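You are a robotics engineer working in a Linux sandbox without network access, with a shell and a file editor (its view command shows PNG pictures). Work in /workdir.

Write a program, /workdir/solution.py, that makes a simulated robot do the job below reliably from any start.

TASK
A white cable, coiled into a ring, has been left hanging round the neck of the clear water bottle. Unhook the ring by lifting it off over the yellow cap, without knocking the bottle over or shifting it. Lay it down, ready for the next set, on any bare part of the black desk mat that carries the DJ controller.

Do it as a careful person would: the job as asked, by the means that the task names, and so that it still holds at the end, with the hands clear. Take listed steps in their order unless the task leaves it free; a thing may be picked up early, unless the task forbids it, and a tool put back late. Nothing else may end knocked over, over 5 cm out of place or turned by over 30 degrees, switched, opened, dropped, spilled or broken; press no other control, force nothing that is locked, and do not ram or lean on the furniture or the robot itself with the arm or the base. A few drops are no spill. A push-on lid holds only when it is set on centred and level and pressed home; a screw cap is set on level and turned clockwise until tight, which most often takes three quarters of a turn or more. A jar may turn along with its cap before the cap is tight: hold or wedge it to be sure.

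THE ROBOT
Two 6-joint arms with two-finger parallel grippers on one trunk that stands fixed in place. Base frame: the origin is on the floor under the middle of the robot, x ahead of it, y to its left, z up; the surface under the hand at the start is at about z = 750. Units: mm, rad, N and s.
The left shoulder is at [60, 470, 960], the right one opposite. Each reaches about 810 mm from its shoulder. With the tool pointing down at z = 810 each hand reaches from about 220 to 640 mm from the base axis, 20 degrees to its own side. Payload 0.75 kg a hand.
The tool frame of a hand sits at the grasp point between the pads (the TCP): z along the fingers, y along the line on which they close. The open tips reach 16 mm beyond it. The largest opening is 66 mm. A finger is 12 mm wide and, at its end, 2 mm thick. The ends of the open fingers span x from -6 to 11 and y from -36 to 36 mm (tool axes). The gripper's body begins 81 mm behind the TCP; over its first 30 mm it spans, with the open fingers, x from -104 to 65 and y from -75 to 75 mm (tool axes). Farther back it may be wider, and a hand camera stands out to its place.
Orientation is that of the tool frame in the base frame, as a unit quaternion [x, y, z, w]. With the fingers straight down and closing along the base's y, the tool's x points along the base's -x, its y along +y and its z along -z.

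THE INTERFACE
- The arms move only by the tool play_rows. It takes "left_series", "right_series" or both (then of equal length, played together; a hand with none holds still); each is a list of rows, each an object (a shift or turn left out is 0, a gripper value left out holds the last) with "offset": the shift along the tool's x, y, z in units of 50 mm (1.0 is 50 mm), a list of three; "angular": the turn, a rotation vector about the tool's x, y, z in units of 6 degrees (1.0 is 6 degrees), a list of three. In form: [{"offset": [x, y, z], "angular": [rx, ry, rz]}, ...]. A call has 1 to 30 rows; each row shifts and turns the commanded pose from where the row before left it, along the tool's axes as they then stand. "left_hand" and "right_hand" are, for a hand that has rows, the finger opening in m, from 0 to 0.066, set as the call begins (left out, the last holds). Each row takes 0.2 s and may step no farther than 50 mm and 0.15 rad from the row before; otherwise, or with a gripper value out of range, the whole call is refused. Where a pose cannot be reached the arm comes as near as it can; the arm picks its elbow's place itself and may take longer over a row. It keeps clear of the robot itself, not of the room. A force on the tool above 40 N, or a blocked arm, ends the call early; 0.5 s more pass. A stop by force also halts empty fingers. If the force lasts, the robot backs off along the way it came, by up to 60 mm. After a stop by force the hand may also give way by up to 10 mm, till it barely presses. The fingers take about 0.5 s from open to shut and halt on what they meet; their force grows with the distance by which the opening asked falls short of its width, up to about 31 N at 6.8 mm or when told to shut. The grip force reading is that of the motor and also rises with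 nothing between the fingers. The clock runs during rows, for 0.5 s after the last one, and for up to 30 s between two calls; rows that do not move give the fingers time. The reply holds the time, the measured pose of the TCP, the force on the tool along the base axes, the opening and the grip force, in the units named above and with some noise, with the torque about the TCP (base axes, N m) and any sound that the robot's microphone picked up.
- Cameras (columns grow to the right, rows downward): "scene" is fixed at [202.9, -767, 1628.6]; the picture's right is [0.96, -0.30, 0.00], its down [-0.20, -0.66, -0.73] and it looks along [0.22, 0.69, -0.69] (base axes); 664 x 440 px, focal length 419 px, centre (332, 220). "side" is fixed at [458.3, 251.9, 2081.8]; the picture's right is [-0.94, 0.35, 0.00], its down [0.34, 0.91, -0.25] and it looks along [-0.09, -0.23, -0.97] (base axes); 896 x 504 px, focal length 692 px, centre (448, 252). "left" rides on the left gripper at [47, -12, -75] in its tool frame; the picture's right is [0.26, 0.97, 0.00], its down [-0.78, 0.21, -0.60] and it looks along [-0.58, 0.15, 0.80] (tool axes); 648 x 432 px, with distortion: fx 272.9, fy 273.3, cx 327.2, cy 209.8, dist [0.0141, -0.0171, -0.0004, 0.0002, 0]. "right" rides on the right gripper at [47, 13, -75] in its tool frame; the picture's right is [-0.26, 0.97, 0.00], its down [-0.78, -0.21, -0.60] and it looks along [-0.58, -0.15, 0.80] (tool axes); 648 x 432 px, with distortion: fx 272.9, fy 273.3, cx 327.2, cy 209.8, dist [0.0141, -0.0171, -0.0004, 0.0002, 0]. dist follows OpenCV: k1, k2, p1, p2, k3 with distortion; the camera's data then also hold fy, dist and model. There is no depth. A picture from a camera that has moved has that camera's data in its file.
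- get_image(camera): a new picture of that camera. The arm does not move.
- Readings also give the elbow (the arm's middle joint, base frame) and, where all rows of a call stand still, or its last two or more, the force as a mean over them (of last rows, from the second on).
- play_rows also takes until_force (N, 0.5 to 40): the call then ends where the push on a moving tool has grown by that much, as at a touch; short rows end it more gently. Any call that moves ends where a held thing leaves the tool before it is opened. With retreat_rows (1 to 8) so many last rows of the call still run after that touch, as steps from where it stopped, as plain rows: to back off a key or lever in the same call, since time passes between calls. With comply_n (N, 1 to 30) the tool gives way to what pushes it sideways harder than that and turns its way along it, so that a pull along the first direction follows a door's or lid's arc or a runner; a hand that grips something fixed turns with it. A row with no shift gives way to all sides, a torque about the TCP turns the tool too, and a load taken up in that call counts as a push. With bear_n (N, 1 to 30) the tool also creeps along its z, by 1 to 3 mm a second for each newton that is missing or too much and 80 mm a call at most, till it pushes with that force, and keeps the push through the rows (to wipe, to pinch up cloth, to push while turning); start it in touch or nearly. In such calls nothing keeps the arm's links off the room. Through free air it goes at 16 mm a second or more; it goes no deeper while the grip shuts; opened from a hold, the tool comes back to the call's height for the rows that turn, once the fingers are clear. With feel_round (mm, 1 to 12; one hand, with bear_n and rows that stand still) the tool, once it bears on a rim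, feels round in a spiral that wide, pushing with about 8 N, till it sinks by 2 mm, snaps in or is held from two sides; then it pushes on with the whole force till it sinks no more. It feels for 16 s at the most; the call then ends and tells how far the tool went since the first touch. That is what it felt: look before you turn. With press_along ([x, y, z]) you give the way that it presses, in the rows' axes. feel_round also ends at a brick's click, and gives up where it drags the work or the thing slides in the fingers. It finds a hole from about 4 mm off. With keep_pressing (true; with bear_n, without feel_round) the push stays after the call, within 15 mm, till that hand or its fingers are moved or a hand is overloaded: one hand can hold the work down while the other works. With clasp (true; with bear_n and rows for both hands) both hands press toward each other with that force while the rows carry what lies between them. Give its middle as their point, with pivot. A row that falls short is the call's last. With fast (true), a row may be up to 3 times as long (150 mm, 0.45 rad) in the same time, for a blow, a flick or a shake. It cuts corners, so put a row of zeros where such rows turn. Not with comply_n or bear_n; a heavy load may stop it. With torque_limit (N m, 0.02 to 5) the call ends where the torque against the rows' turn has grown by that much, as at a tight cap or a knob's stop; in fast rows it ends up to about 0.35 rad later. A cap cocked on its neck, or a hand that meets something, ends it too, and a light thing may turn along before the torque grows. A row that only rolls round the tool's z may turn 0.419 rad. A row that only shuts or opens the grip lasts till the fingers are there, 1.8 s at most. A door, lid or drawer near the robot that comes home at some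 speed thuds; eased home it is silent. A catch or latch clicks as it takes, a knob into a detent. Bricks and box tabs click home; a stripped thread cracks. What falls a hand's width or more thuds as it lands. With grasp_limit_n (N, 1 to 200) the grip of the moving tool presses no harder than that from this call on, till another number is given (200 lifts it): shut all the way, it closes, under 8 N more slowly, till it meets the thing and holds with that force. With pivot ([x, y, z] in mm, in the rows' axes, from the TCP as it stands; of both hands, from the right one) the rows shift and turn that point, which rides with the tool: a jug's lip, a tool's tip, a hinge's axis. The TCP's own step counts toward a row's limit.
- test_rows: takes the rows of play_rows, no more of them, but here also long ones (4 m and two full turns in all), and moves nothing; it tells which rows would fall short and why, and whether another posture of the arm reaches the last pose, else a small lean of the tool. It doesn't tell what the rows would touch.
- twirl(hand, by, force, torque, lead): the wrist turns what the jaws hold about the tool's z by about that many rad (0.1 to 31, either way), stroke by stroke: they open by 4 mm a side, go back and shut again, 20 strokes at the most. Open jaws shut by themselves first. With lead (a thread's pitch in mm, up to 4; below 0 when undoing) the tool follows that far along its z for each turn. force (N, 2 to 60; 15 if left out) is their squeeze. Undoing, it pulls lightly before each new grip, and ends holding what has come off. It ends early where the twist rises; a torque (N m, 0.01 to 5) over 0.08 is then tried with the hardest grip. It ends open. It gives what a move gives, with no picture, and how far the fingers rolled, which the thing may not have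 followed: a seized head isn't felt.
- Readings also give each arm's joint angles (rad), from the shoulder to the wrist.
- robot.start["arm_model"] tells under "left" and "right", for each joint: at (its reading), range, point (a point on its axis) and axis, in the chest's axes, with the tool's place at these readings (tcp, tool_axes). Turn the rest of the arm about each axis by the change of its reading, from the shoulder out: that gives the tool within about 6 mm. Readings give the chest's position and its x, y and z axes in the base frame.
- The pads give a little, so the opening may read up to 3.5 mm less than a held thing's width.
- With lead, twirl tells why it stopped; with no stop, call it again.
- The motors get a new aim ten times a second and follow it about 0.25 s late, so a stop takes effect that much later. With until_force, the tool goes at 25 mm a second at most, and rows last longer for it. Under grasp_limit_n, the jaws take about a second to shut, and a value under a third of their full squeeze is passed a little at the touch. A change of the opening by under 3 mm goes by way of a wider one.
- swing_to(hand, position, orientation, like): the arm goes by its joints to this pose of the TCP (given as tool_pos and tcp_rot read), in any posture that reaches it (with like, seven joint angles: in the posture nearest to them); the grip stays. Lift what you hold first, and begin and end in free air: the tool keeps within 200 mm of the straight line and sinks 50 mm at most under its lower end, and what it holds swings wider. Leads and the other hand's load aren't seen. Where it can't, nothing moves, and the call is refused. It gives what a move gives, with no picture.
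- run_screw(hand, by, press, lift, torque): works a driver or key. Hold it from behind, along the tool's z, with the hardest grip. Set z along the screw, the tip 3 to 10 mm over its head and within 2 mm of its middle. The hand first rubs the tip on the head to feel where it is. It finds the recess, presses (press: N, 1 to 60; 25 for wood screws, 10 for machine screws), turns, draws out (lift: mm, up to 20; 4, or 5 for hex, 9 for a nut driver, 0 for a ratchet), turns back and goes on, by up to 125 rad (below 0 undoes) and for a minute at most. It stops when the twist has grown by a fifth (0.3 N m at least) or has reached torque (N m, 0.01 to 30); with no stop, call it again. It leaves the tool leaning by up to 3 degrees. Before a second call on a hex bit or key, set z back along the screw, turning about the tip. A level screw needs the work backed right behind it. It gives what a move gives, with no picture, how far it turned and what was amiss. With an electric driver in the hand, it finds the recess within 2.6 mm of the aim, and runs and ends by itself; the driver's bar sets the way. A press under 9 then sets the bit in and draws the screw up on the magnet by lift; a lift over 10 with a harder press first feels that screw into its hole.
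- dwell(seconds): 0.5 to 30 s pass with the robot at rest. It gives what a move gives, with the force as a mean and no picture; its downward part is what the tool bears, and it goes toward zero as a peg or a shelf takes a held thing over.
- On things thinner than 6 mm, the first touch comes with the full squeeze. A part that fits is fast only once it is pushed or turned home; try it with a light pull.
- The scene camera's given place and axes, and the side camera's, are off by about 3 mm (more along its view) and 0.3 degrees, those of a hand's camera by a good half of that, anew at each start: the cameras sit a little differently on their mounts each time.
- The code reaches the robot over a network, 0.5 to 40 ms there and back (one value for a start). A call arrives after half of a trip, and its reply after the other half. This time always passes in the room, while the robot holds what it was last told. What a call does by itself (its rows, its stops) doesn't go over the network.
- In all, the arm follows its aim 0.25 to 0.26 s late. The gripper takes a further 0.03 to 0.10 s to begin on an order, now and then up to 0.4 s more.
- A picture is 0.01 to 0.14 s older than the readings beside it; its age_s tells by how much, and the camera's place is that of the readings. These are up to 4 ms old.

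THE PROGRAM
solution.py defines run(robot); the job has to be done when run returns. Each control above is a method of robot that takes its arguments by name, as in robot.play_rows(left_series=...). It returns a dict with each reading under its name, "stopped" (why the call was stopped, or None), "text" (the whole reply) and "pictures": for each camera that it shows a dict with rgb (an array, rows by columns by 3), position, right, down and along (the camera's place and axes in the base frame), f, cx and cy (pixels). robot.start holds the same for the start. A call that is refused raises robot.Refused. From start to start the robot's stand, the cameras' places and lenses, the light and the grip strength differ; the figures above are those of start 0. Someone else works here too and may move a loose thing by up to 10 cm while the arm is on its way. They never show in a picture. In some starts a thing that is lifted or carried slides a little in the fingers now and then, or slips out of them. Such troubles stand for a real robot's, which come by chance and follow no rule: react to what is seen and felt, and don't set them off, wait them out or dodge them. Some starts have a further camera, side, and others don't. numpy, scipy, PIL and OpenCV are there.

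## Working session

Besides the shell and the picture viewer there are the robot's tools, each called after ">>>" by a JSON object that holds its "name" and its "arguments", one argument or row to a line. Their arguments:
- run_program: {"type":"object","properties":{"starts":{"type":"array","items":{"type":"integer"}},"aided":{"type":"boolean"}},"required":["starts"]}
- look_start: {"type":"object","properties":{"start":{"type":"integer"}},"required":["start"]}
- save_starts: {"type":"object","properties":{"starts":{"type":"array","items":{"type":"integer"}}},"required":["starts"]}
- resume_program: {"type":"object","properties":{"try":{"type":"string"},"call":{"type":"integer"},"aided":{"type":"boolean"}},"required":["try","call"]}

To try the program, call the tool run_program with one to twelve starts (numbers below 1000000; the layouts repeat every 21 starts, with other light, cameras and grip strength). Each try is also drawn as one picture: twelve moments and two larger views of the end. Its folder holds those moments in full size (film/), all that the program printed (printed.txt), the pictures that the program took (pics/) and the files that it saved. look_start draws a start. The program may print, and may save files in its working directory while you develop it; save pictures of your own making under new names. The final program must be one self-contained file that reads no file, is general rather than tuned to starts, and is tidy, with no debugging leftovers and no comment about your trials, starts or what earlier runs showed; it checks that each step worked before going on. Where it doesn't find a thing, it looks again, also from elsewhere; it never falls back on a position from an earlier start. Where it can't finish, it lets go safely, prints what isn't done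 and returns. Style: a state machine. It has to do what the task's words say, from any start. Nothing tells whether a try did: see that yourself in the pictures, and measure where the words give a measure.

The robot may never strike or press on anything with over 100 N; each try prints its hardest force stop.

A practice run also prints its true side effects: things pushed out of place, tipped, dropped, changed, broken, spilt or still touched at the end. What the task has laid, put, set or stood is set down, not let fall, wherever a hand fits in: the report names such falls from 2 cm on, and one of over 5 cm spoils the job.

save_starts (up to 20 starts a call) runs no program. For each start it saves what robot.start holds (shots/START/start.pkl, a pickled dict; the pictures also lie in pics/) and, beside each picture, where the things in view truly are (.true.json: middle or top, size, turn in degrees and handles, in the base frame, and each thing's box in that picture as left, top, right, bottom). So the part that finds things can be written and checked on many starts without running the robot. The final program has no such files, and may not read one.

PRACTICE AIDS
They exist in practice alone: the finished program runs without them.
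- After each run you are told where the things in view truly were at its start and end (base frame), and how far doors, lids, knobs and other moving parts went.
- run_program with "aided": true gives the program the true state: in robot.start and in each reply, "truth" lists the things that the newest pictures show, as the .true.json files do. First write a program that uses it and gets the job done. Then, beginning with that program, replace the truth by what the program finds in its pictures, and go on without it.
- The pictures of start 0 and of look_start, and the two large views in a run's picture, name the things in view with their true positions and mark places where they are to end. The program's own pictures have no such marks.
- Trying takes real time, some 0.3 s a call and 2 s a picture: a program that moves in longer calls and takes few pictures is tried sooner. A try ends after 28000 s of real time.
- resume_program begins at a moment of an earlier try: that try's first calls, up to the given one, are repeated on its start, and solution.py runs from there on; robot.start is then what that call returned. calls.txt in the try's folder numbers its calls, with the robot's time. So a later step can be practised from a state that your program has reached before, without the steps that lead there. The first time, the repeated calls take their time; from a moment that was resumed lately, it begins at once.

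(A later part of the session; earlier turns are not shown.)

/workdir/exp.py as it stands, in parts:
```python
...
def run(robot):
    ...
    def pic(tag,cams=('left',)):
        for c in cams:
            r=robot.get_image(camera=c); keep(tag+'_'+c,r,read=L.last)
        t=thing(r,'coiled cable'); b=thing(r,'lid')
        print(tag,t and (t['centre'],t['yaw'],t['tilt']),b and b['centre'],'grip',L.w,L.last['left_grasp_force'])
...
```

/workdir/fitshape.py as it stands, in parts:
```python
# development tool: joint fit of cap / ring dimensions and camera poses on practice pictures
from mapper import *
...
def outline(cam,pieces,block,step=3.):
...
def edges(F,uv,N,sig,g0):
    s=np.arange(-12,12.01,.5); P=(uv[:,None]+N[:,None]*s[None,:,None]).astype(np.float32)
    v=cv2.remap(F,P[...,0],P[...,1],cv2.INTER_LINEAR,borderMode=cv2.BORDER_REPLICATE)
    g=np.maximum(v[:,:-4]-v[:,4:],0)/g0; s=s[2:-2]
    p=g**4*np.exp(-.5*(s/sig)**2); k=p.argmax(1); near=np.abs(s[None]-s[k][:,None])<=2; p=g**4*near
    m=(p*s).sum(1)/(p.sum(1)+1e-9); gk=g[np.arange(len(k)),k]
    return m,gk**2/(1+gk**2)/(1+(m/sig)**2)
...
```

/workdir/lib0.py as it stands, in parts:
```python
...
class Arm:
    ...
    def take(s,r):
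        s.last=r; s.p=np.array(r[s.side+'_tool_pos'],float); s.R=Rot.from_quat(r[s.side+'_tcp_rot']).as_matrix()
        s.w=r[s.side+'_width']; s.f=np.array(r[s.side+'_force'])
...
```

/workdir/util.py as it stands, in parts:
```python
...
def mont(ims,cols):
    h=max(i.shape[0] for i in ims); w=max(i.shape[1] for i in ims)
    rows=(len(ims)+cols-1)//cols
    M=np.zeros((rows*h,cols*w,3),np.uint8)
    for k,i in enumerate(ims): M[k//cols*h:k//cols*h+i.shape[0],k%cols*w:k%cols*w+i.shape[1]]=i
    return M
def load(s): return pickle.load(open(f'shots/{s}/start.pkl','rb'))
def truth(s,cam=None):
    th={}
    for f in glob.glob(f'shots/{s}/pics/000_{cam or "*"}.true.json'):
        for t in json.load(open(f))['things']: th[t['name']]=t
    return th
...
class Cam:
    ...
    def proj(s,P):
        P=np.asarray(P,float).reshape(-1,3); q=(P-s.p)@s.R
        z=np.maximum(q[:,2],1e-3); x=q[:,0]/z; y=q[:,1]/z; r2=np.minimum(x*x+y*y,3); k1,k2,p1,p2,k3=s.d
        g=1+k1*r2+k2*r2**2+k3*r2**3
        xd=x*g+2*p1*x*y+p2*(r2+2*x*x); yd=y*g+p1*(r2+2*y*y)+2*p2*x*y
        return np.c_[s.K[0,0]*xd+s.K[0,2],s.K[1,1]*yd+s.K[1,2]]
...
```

View /workdir/m.png

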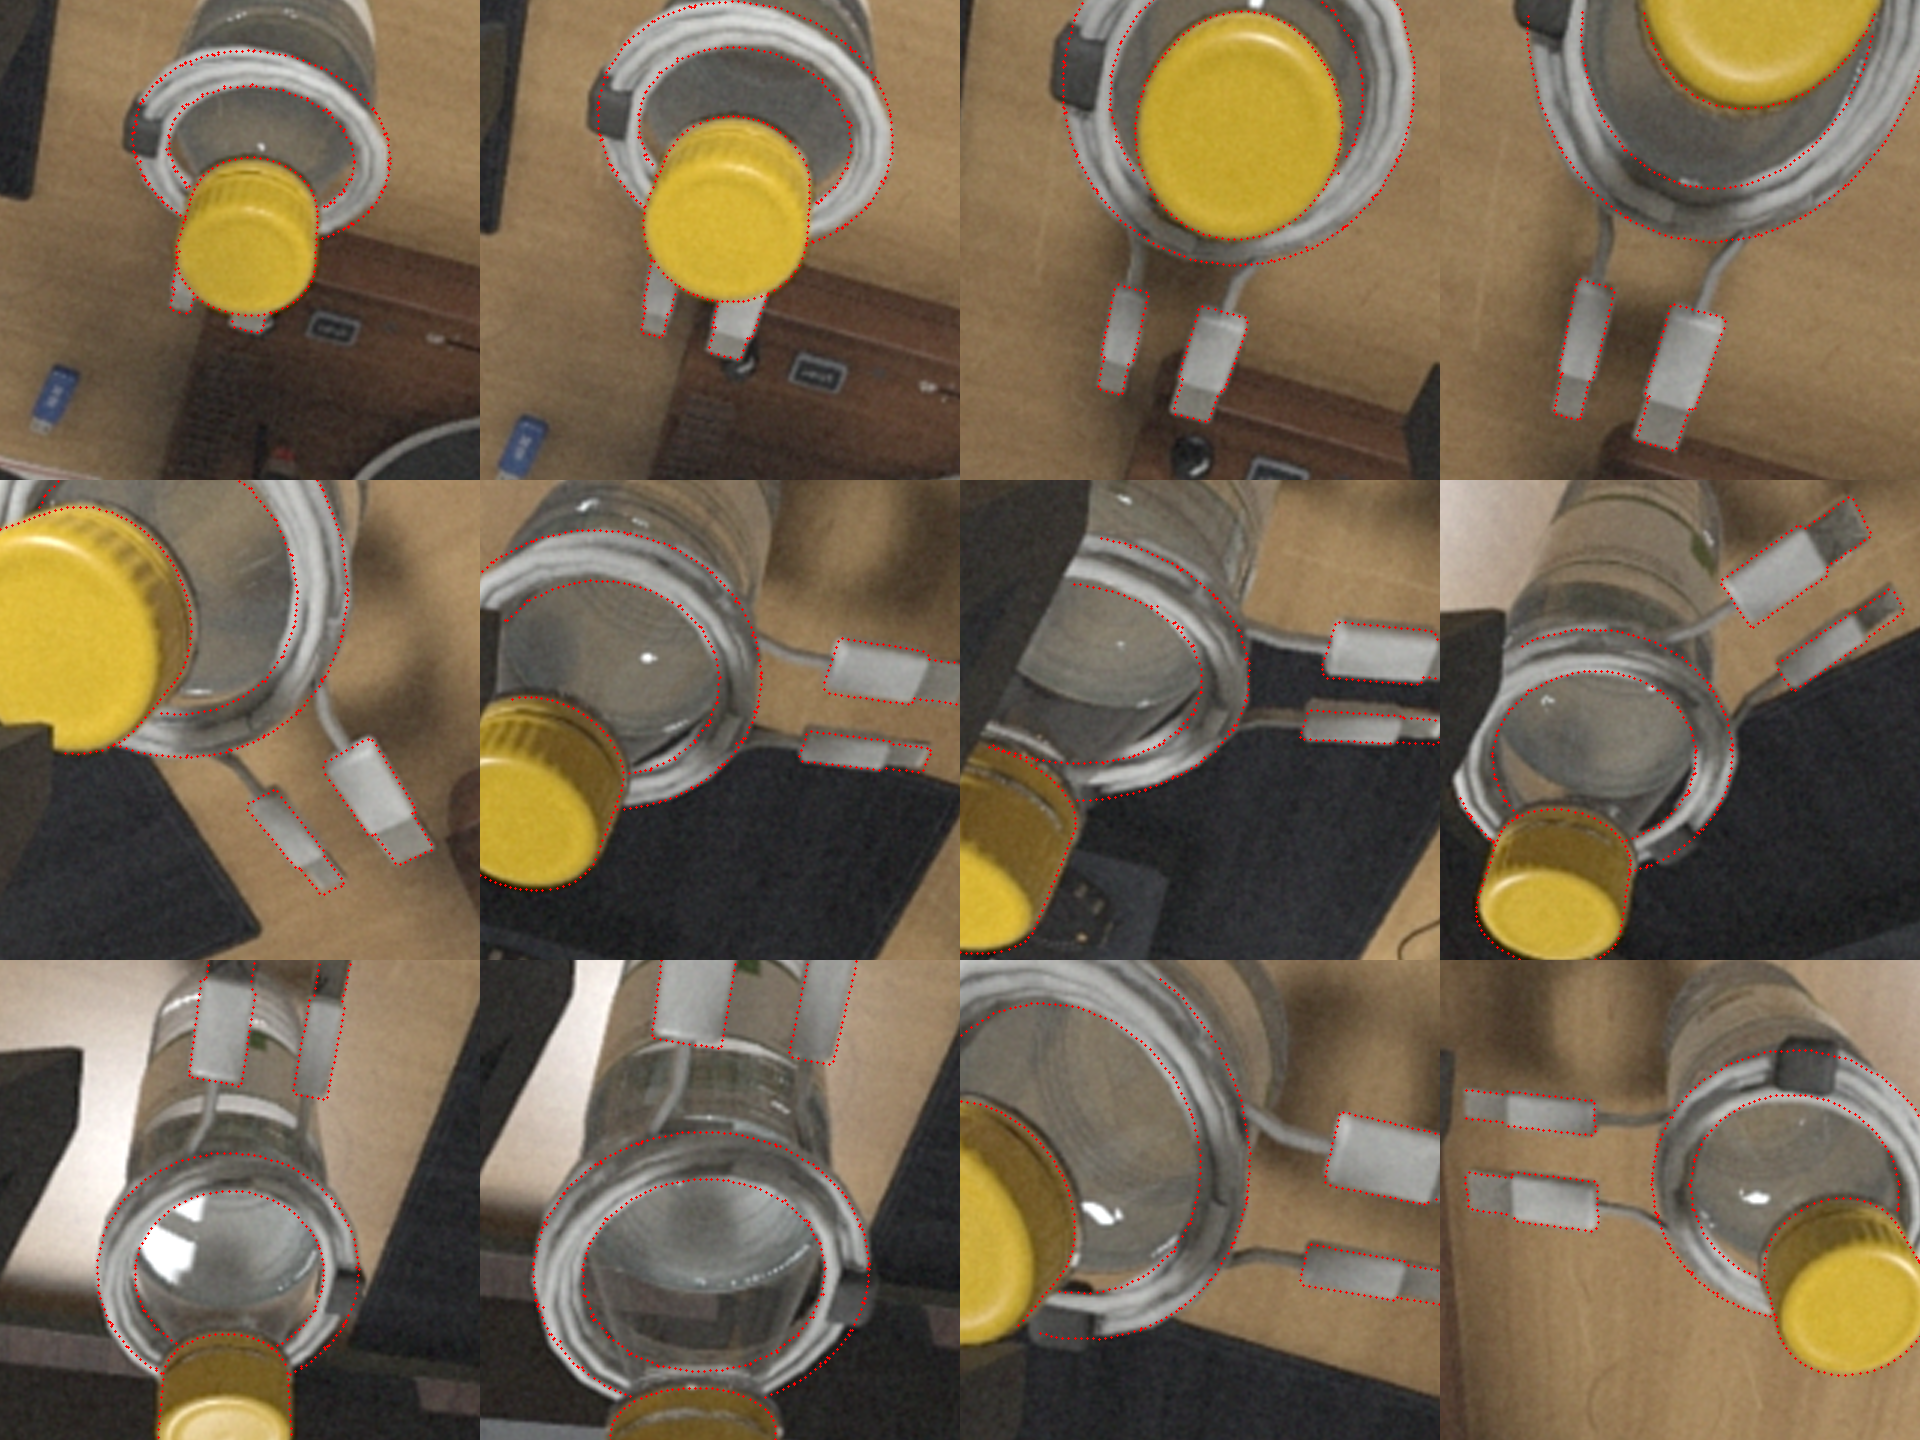

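```bash
cd /workdir; cat > fitfinger.py <<'E'
from fitshape import *
def toolcam(d,side='left'):
    c=Cam(d['pictures'][side]); R=Rot.from_quat(d[side+'_tcp_rot']).as_matrix()
    c.p=R.T@(c.p-d[side+'_tool_pos']); c.R=R.T@c.R; return c
cams=[]
for side in('left','right'):
    ds=[load(s) for s in range(40)]
    c=toolcam(ds[0],side); c.p=np.mean([toolcam(d,side).p for d in ds],0); print(c.p)
    for d in ds[:21]:
        k=toolcam(d,side); k.p=c.p.copy(); k.p0=c.p.copy(); k.F=np.log(cv2.GaussianBlur(k.rgb.astype(np.float32).mean(2),(0,0),.8)+10); cams.append(k)
def fingers(t,w=66):
    x0,x1,yt,zt,xa,xb,yi,xc,yo=t
    V=np.array([(x0,yt,zt),(x1,yt,zt),(x0,yt+2,zt),(x1,yt+2,zt),(xa,yi,-30),(xb,yi,-30),(xc,yo,-30),(xa,yo,-30)])
    return [(V+[0,w/2,0])*[1,s,1] for s in(1,-1)]
th0=np.array([-3.5,7,0,16,-15,15,2,15,20.]); th=th0.copy(); nt=len(th); n=nt+3*len(cams)
blk=np.zeros((432,648),np.uint8)
for it in range(25):
    sig=max(1.5,8*.85**it); H=np.zeros((n,n)); g=np.zeros(n); W=fingers(th); V=np.concatenate(W)
    dV=[np.concatenate(fingers(th+e))-V for e in np.eye(nt)]
    for ci,c in enumerate(cams):
        I,J,T,N,PC,own=outline(c,W,blk); X=V[I]*(1-T[:,None])+V[J]*T[:,None]; k=X[:,2]>-22
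        I,J,T,N,X=I[k],J[k],T[k],N[k],X[k]; uv=c.proj(X)
        m,w=edges(-c.F,uv,N,sig,.25)
        G=np.stack([((c.proj(X+.1*e)-uv)*N).sum(1)/.1 for e in np.eye(3)],1); A=np.zeros((len(X),n))
        for i in range(nt): A[:,i]=((dV[i][I]*(1-T[:,None])+dV[i][J]*T[:,None])*G).sum(1)
        o=nt+3*ci; A[:,o:o+3]=-G; H+=A.T@(A*w[:,None]); g+=A.T@(w*m)
        H[o:o+3,o:o+3]+=np.eye(3); g[o:o+3]-=c.p-c.p0
    H[:nt,:nt]+=np.eye(nt)/9; g[:nt]-=(th-th0)/9
    d=np.linalg.solve(H,g); th+=d[:nt]
    for ci,c in enumerate(cams): c.p=c.p+d[nt+3*ci:nt+3*ci+3]
print(th); D=np.array([c.p-c.p0 for c in cams]); print(D.mean(0),D.std(0),np.abs(D).max(0))
ims=[]
L={d['tag']:d for d in pickle.load(open('runs/004_start2/log.pkl','rb'))}
ex=[]
for k,w in(('e_left',40),('l9_left',31.5),('d_left',66)):
    c=toolcam(load(2)); c.p=cams[2].p; c.rgb=L[k]['pictures']['left']['rgb']; ex.append((c,w))
for c,w in [(cams[0],66),(cams[11],66),(cams[25],66)]+ex:
    im=np.ascontiguousarray(np.clip(255*(cv2.GaussianBlur(c.rgb,(0,0),0.8)[:,:,::-1]/130.)**0.9,0,255).astype(np.uint8))
    base=np.array([(x,y,z) for y in(0,) for x,y,z in[(18,2,-30),(-18,2,-30),(30,3,-45),(-28,3,-56),(30,3,-66),(-20,3,-81),(30,80,-45),(-28,80,-56),(30,80,-66),(18,25,-30)]],float)
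    for V in fingers(th,w)+[(base+[0,w/2,0])*[1,s,1] for s in(1,-1)]:
        q=(V-c.p)@c.R; V=V[q[:,2]>3]
        uv=c.proj(V); h=cv2.convexHull(uv.astype(np.float32)); cv2.polylines(im,[np.round(np.clip(h,-3000,3000)*16).astype(np.int32)],True,(0,0,255),1,cv2.LINE_AA,4)
    ims.append(im)
cv2.imwrite('m.png',mont(ims,3))
E
python3 fitfinger.py; python3 - <<'E'
from util import *
ims=[]
for s in range(24):
    d=load(s); o=np.array(truth(s)['coiled cable']['centre'])-[23,0,906]
    c=Cam(d['pictures']['scene'])
    xs=np.arange(-260,260,2.); ys=np.arange(-480,60,2.)
    X,Y=np.meshgrid(xs[::-1],ys[::-1],indexing='ij'); uv=c.proj(np.c_[X.ravel(),Y.ravel(),0*X.ravel()+753]+o).reshape(*X.shape,2).astype(np.float32)
    im=cv2.remap(c.rgb[:,:,::-1],uv[...,0],uv[...,1],cv2.INTER_LINEAR)
    im=np.ascontiguousarray(np.clip(255*(im/110.)**0.8,0,255).astype(np.uint8)); cv2.putText(im,str(s),(5,25),0,0.7,(0,0,255),2); ims.append(im)
cv2.imwrite('m2.png',mont(ims,6))
E
```

```text
[ 47.2  -12.58 -75.08]
[ 47.12  12.5  -76.2 ]
[  2.15   9.7   -1.18  12.36 -29.97  15.     4.13  20.94   0.74]
[ 0.    0.11 -0.02] [1.52 1.34 2.22] [3.91 2.81 4.74]
```

View /workdir/m.png

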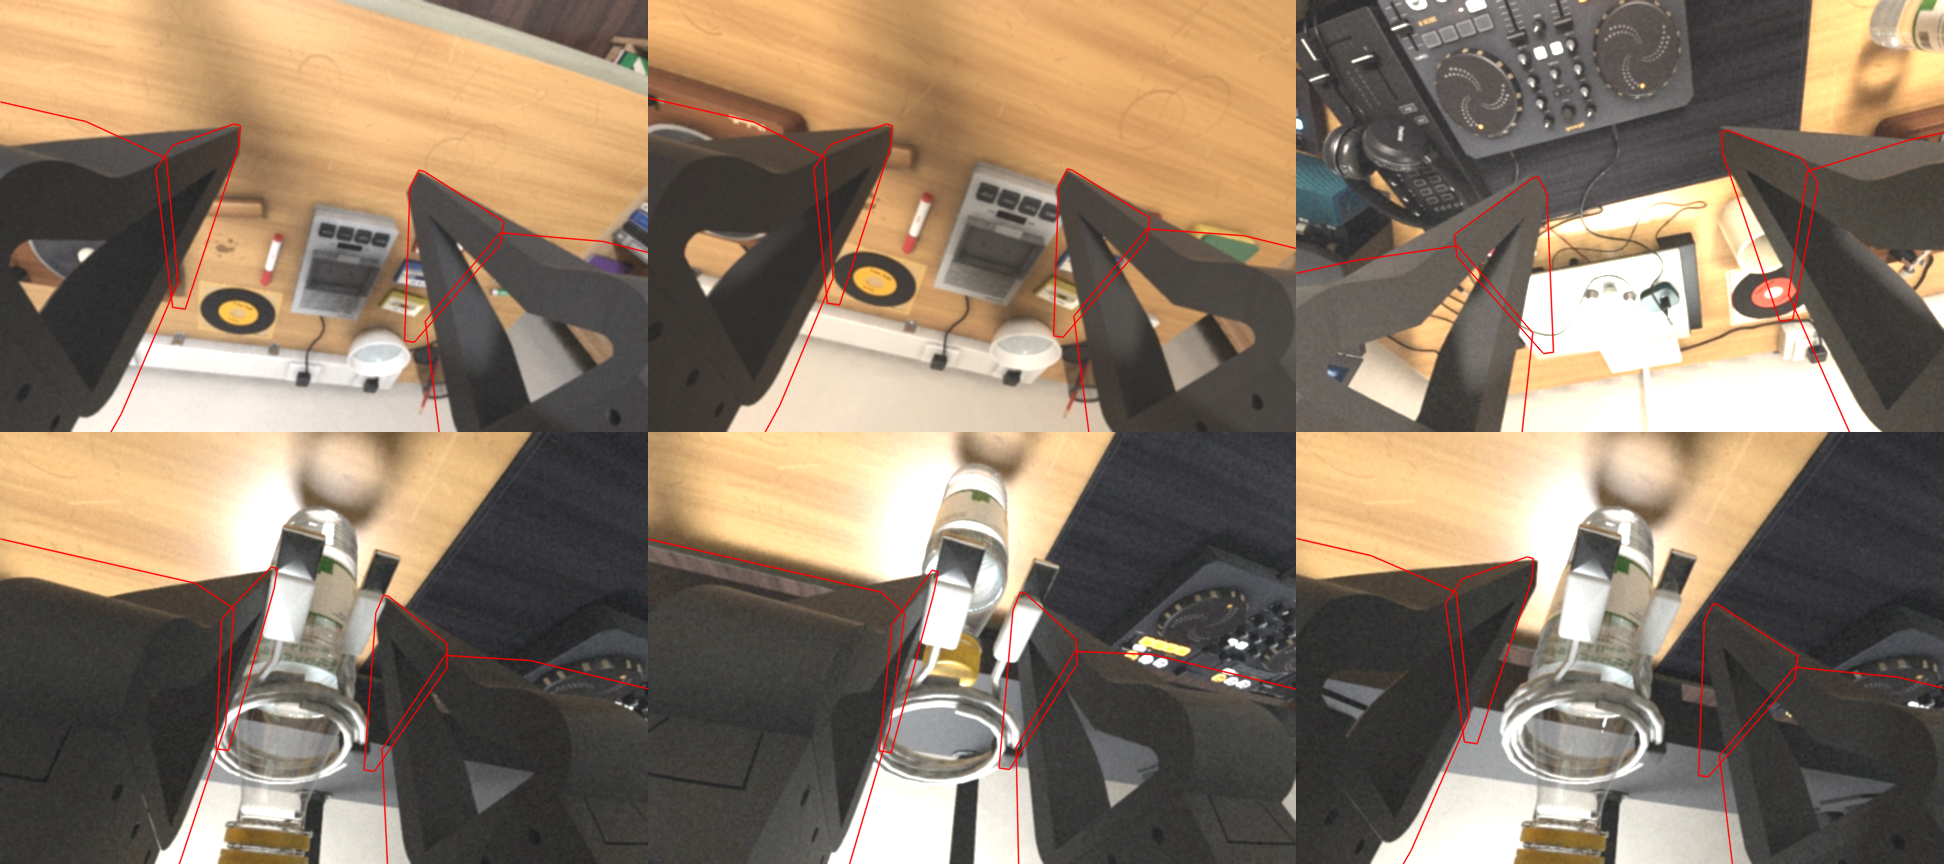

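View /workdir/m2.png

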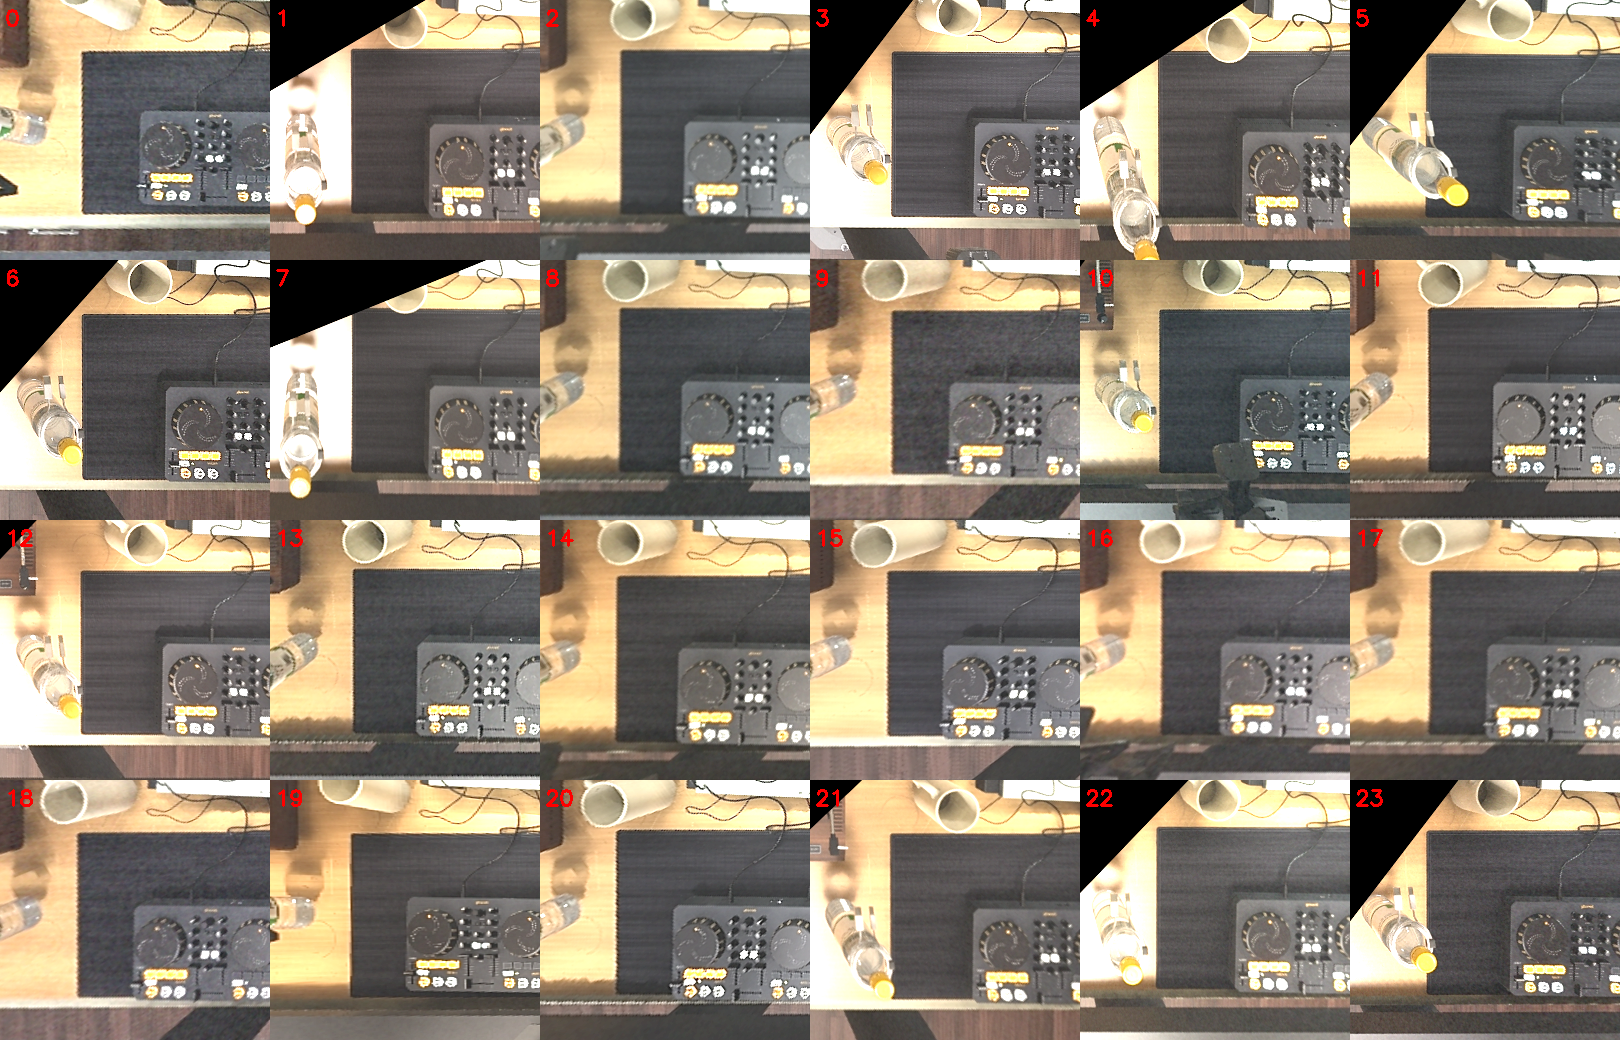

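```bash
cd /workdir && ls -la && cat lib0.py && cat util.py && cat kin.py
```

```text
total 33480
drwxr-xr-x  6 agent agent     4096 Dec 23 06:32 .
drwxr-xr-x 22 root  root      4096 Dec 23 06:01 ..
-rw-r--r--  1 agent agent     1323 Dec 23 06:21 exp.py
-rw-r--r--  1 agent agent     2741 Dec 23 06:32 fitfinger.py
-rw-r--r--  1 agent agent     6721 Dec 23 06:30 fitshape.py
-rw-r--r--  1 agent agent     1984 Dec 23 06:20 geo.py
-rw-r--r--  1 agent agent     1000 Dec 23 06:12 info.py
-rw-r--r--  1 agent agent     1159 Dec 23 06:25 kin.py
-rw-r--r--  1 agent agent     1894 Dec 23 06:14 lib0.py
-rw-r--r--  1 agent agent      744 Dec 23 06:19 loc_log.py
-rw-r--r--  1 agent agent  1965982 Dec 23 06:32 m.png
-rw-r--r--  1 agent agent  2396016 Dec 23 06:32 m2.png
-rw-r--r--  1 agent agent  3242935 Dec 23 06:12 m_left.png
-rw-r--r--  1 agent agent  3932364 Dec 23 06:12 m_scene.png
-rw-r--r--  1 agent agent  6216672 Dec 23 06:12 m_side.png
-rw-r--r--  1 agent agent 16438625 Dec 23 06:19 map.pkl
-rw-r--r--  1 agent agent     7390 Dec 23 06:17 mapper.py
drwxr-xr-x  2 agent agent     4096 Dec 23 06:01 pics
drwxr-xr-x  4 agent agent     4096 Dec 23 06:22 runs
drwxr-xr-x 42 agent agent     4096 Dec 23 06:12 shots
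-rw-r--r--  1 agent agent      486 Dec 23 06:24 show.py
-rw-r--r--  1 agent agent     3217 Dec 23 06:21 solution.py
drwxr-xr-x  3 agent agent     4096 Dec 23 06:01 start0
-rw-r--r--  1 agent agent     2036 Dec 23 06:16 util.py
import numpy as np, cv2, pickle
from scipy.spatial.transform import Rotation as Rot
LOG=[]
def keep(tag,r,**kw):
    d={k:v for k,v in r.items()}; d['tag']=tag; d.update(kw); LOG.append(d)
def dump():
    pickle.dump(LOG,open('log.pkl','wb'))
def down(yaw=0.,tilt=(0,0,0)):
    return Rot.from_rotvec(np.radians(tilt)).as_matrix()@Rot.from_euler('z',yaw,degrees=True).as_matrix()@np.diag([-1.,1,-1])
class Arm:
    def __init__(s,robot,side):
        s.r=robot; s.side=side; s.take(robot.start); s.cp=s.p.copy(); s.cR=s.R.copy()
    def take(s,r):
        s.last=r; s.p=np.array(r[s.side+'_tool_pos'],float); s.R=Rot.from_quat(r[s.side+'_tcp_rot']).as_matrix()
        s.w=r[s.side+'_width']; s.f=np.array(r[s.side+'_force'])
    def rows(s,p,R,step=30,ang=0.12):
        rv=Rot.from_matrix(s.cR.T@R).as_rotvec(); d=p-s.cp
        n=max(1,int(np.ceil(max(np.linalg.norm(d)/step,np.linalg.norm(rv)/ang))))
        out=[]
        for i in range(n):
            Ri=s.cR@Rot.from_rotvec(rv*i/n).as_matrix()
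            out.append({'offset':(Ri.T@d/n/50).tolist(),'angular':(np.degrees(rv)/n/6).tolist()})
        return out
    def go(s,p,R,step=30,grip=None,still=0,**kw):
        p=np.array(p,float)
        rows=s.rows(p,R,step)+[{'offset':[0,0,0],'angular':[0,0,0]}]*still
        for i in range(0,len(rows),30):
            a={s.side+'_series':rows[i:i+30]}
            if grip is not None: a[s.side+'_hand']=grip/1000
            r=s.r.play_rows(**a,**kw); s.take(r)
            if r['stopped']: print('STOP',r['stopped']); break
        s.cp=p; s.cR=R
        print('go',np.round(p,1),'err',np.round(s.p-p,1),'rot',np.round(np.degrees(Rot.from_matrix(s.R@R.T).as_rotvec()),2),'f',s.f,'w',s.w,'t',r['time'],list(r.get('pictures',{})))
        return r
def thing(r,name):
    t=r.get('truth')
    if isinstance(t,dict): t=t.get('things',t)
    for x in t:
        if x['name']==name: return x
import cv2,numpy as np,pickle,json,glob
def mont(ims,cols):
    h=max(i.shape[0] for i in ims); w=max(i.shape[1] for i in ims)
    rows=(len(ims)+cols-1)//cols
    M=np.zeros((rows*h,cols*w,3),np.uint8)
    for k,i in enumerate(ims): M[k//cols*h:k//cols*h+i.shape[0],k%cols*w:k%cols*w+i.shape[1]]=i
    return M
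def load(s): return pickle.load(open(f'shots/{s}/start.pkl','rb'))
def truth(s,cam=None):
    th={}
    for f in glob.glob(f'shots/{s}/pics/000_{cam or "*"}.true.json'):
        for t in json.load(open(f))['things']: th[t['name']]=t
    return th
from scipy.spatial.transform import Rotation as Rot
class Cam:
    def __init__(s,c):
        s.p=np.array(c['position'],float); R=np.array([c['right'],c['down'],c['along']],float).T
        u,_,v=np.linalg.svd(R); s.R=u@v
        s.K=np.array([[c['f'],0,c['cx']],[0,c.get('fy',c['f']),c['cy']],[0,0,1.]]); s.d=np.array(c.get('dist',np.zeros(5)),float); s.rgb=c.get('rgb')
    def proj(s,P):
        P=np.asarray(P,float).reshape(-1,3); q=(P-s.p)@s.R
        z=np.maximum(q[:,2],1e-3); x=q[:,0]/z; y=q[:,1]/z; r2=np.minimum(x*x+y*y,3); k1,k2,p1,p2,k3=s.d
        g=1+k1*r2+k2*r2**2+k3*r2**3
        xd=x*g+2*p1*x*y+p2*(r2+2*x*x); yd=y*g+p1*(r2+2*y*y)+2*p2*x*y
        return np.c_[s.K[0,0]*xd+s.K[0,2],s.K[1,1]*yd+s.K[1,2]]
    def ray(s,uv):
        n=cv2.undistortPoints(np.asarray(uv,float).reshape(-1,1,2),s.K,s.d).reshape(-1,2)
        d=np.c_[n,np.ones(len(n))]@s.R.T
        return d/np.linalg.norm(d,axis=1)[:,None]
    def onz(s,uv,z):
        d=s.ray(uv); return s.p+d*((z-s.p[2])/d[:,2])[:,None]
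def circ(c,r,n=48):
    a=np.linspace(0,2*np.pi,n); return np.array(c)+np.c_[r*np.cos(a),r*np.sin(a),0*a]
def poly(im,cam,P,col=(0,255,0),sc=1):
    uv=(cam.proj(P)+0.5)*sc-0.5
    cv2.polylines(im,[np.round(np.clip(uv,-5000,5000)*16).astype(np.int32)],False,col,1,cv2.LINE_AA,4)
def bright(rgb): return np.ascontiguousarray(np.clip(255*(rgb[:,:,::-1]/255.)**0.8*1.15,0,255).astype(np.uint8))
def seg(a,b,n=20): return np.linspace(np.array(a,float),np.array(b,float),n)
import numpy as np
from scipy.spatial.transform import Rotation as Rot
class Kin:
    def __init__(s,start,side):
        m=start['arm_model'][side]; k=[i for i,a in enumerate(m['axis']) if np.linalg.norm(a)>.5]; s.k=k
        C=np.array(start['chest axes']).T; o=np.array(start['chest position'])
        s.at=np.array(m['at'])[k]; s.range=np.array(m['range'])[k]
        s.pt=np.array(m['point'])[k]@C.T+o; s.ax=np.array(m['axis'])[k]@C.T; s.ax/=np.linalg.norm(s.ax,axis=1)[:,None]
        s.p=C@np.array(m['tcp'])+o; s.R=Rot.from_matrix(C@np.array(m['tool_axes']).T).as_matrix()
    def fk(s,q):
        R=np.eye(3); t=np.zeros(3); P=[];A=[]
        for pt,ax,d in zip(s.pt,s.ax,q-s.at):
            P.append(R@pt+t); A.append(R@ax)
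            Q=Rot.from_rotvec(ax*d).as_matrix(); t=t+R@(pt-Q@pt); R=R@Q
        p=R@s.p+t; A=np.array(A)
        return p,R@s.R,np.r_[np.cross(A,p-np.array(P)).T,A.T]
    def ik(s,p,R,q):
        for _ in range(50):
            p1,R1,J=s.fk(q); e=np.r_[p-p1,Rot.from_matrix(R@R1.T).as_rotvec()]
            d=np.linalg.solve(J,e); q=q+d/max(1,np.abs(d).max()/.3)
            if np.abs(d).max()<1e-6: break
        return q
```

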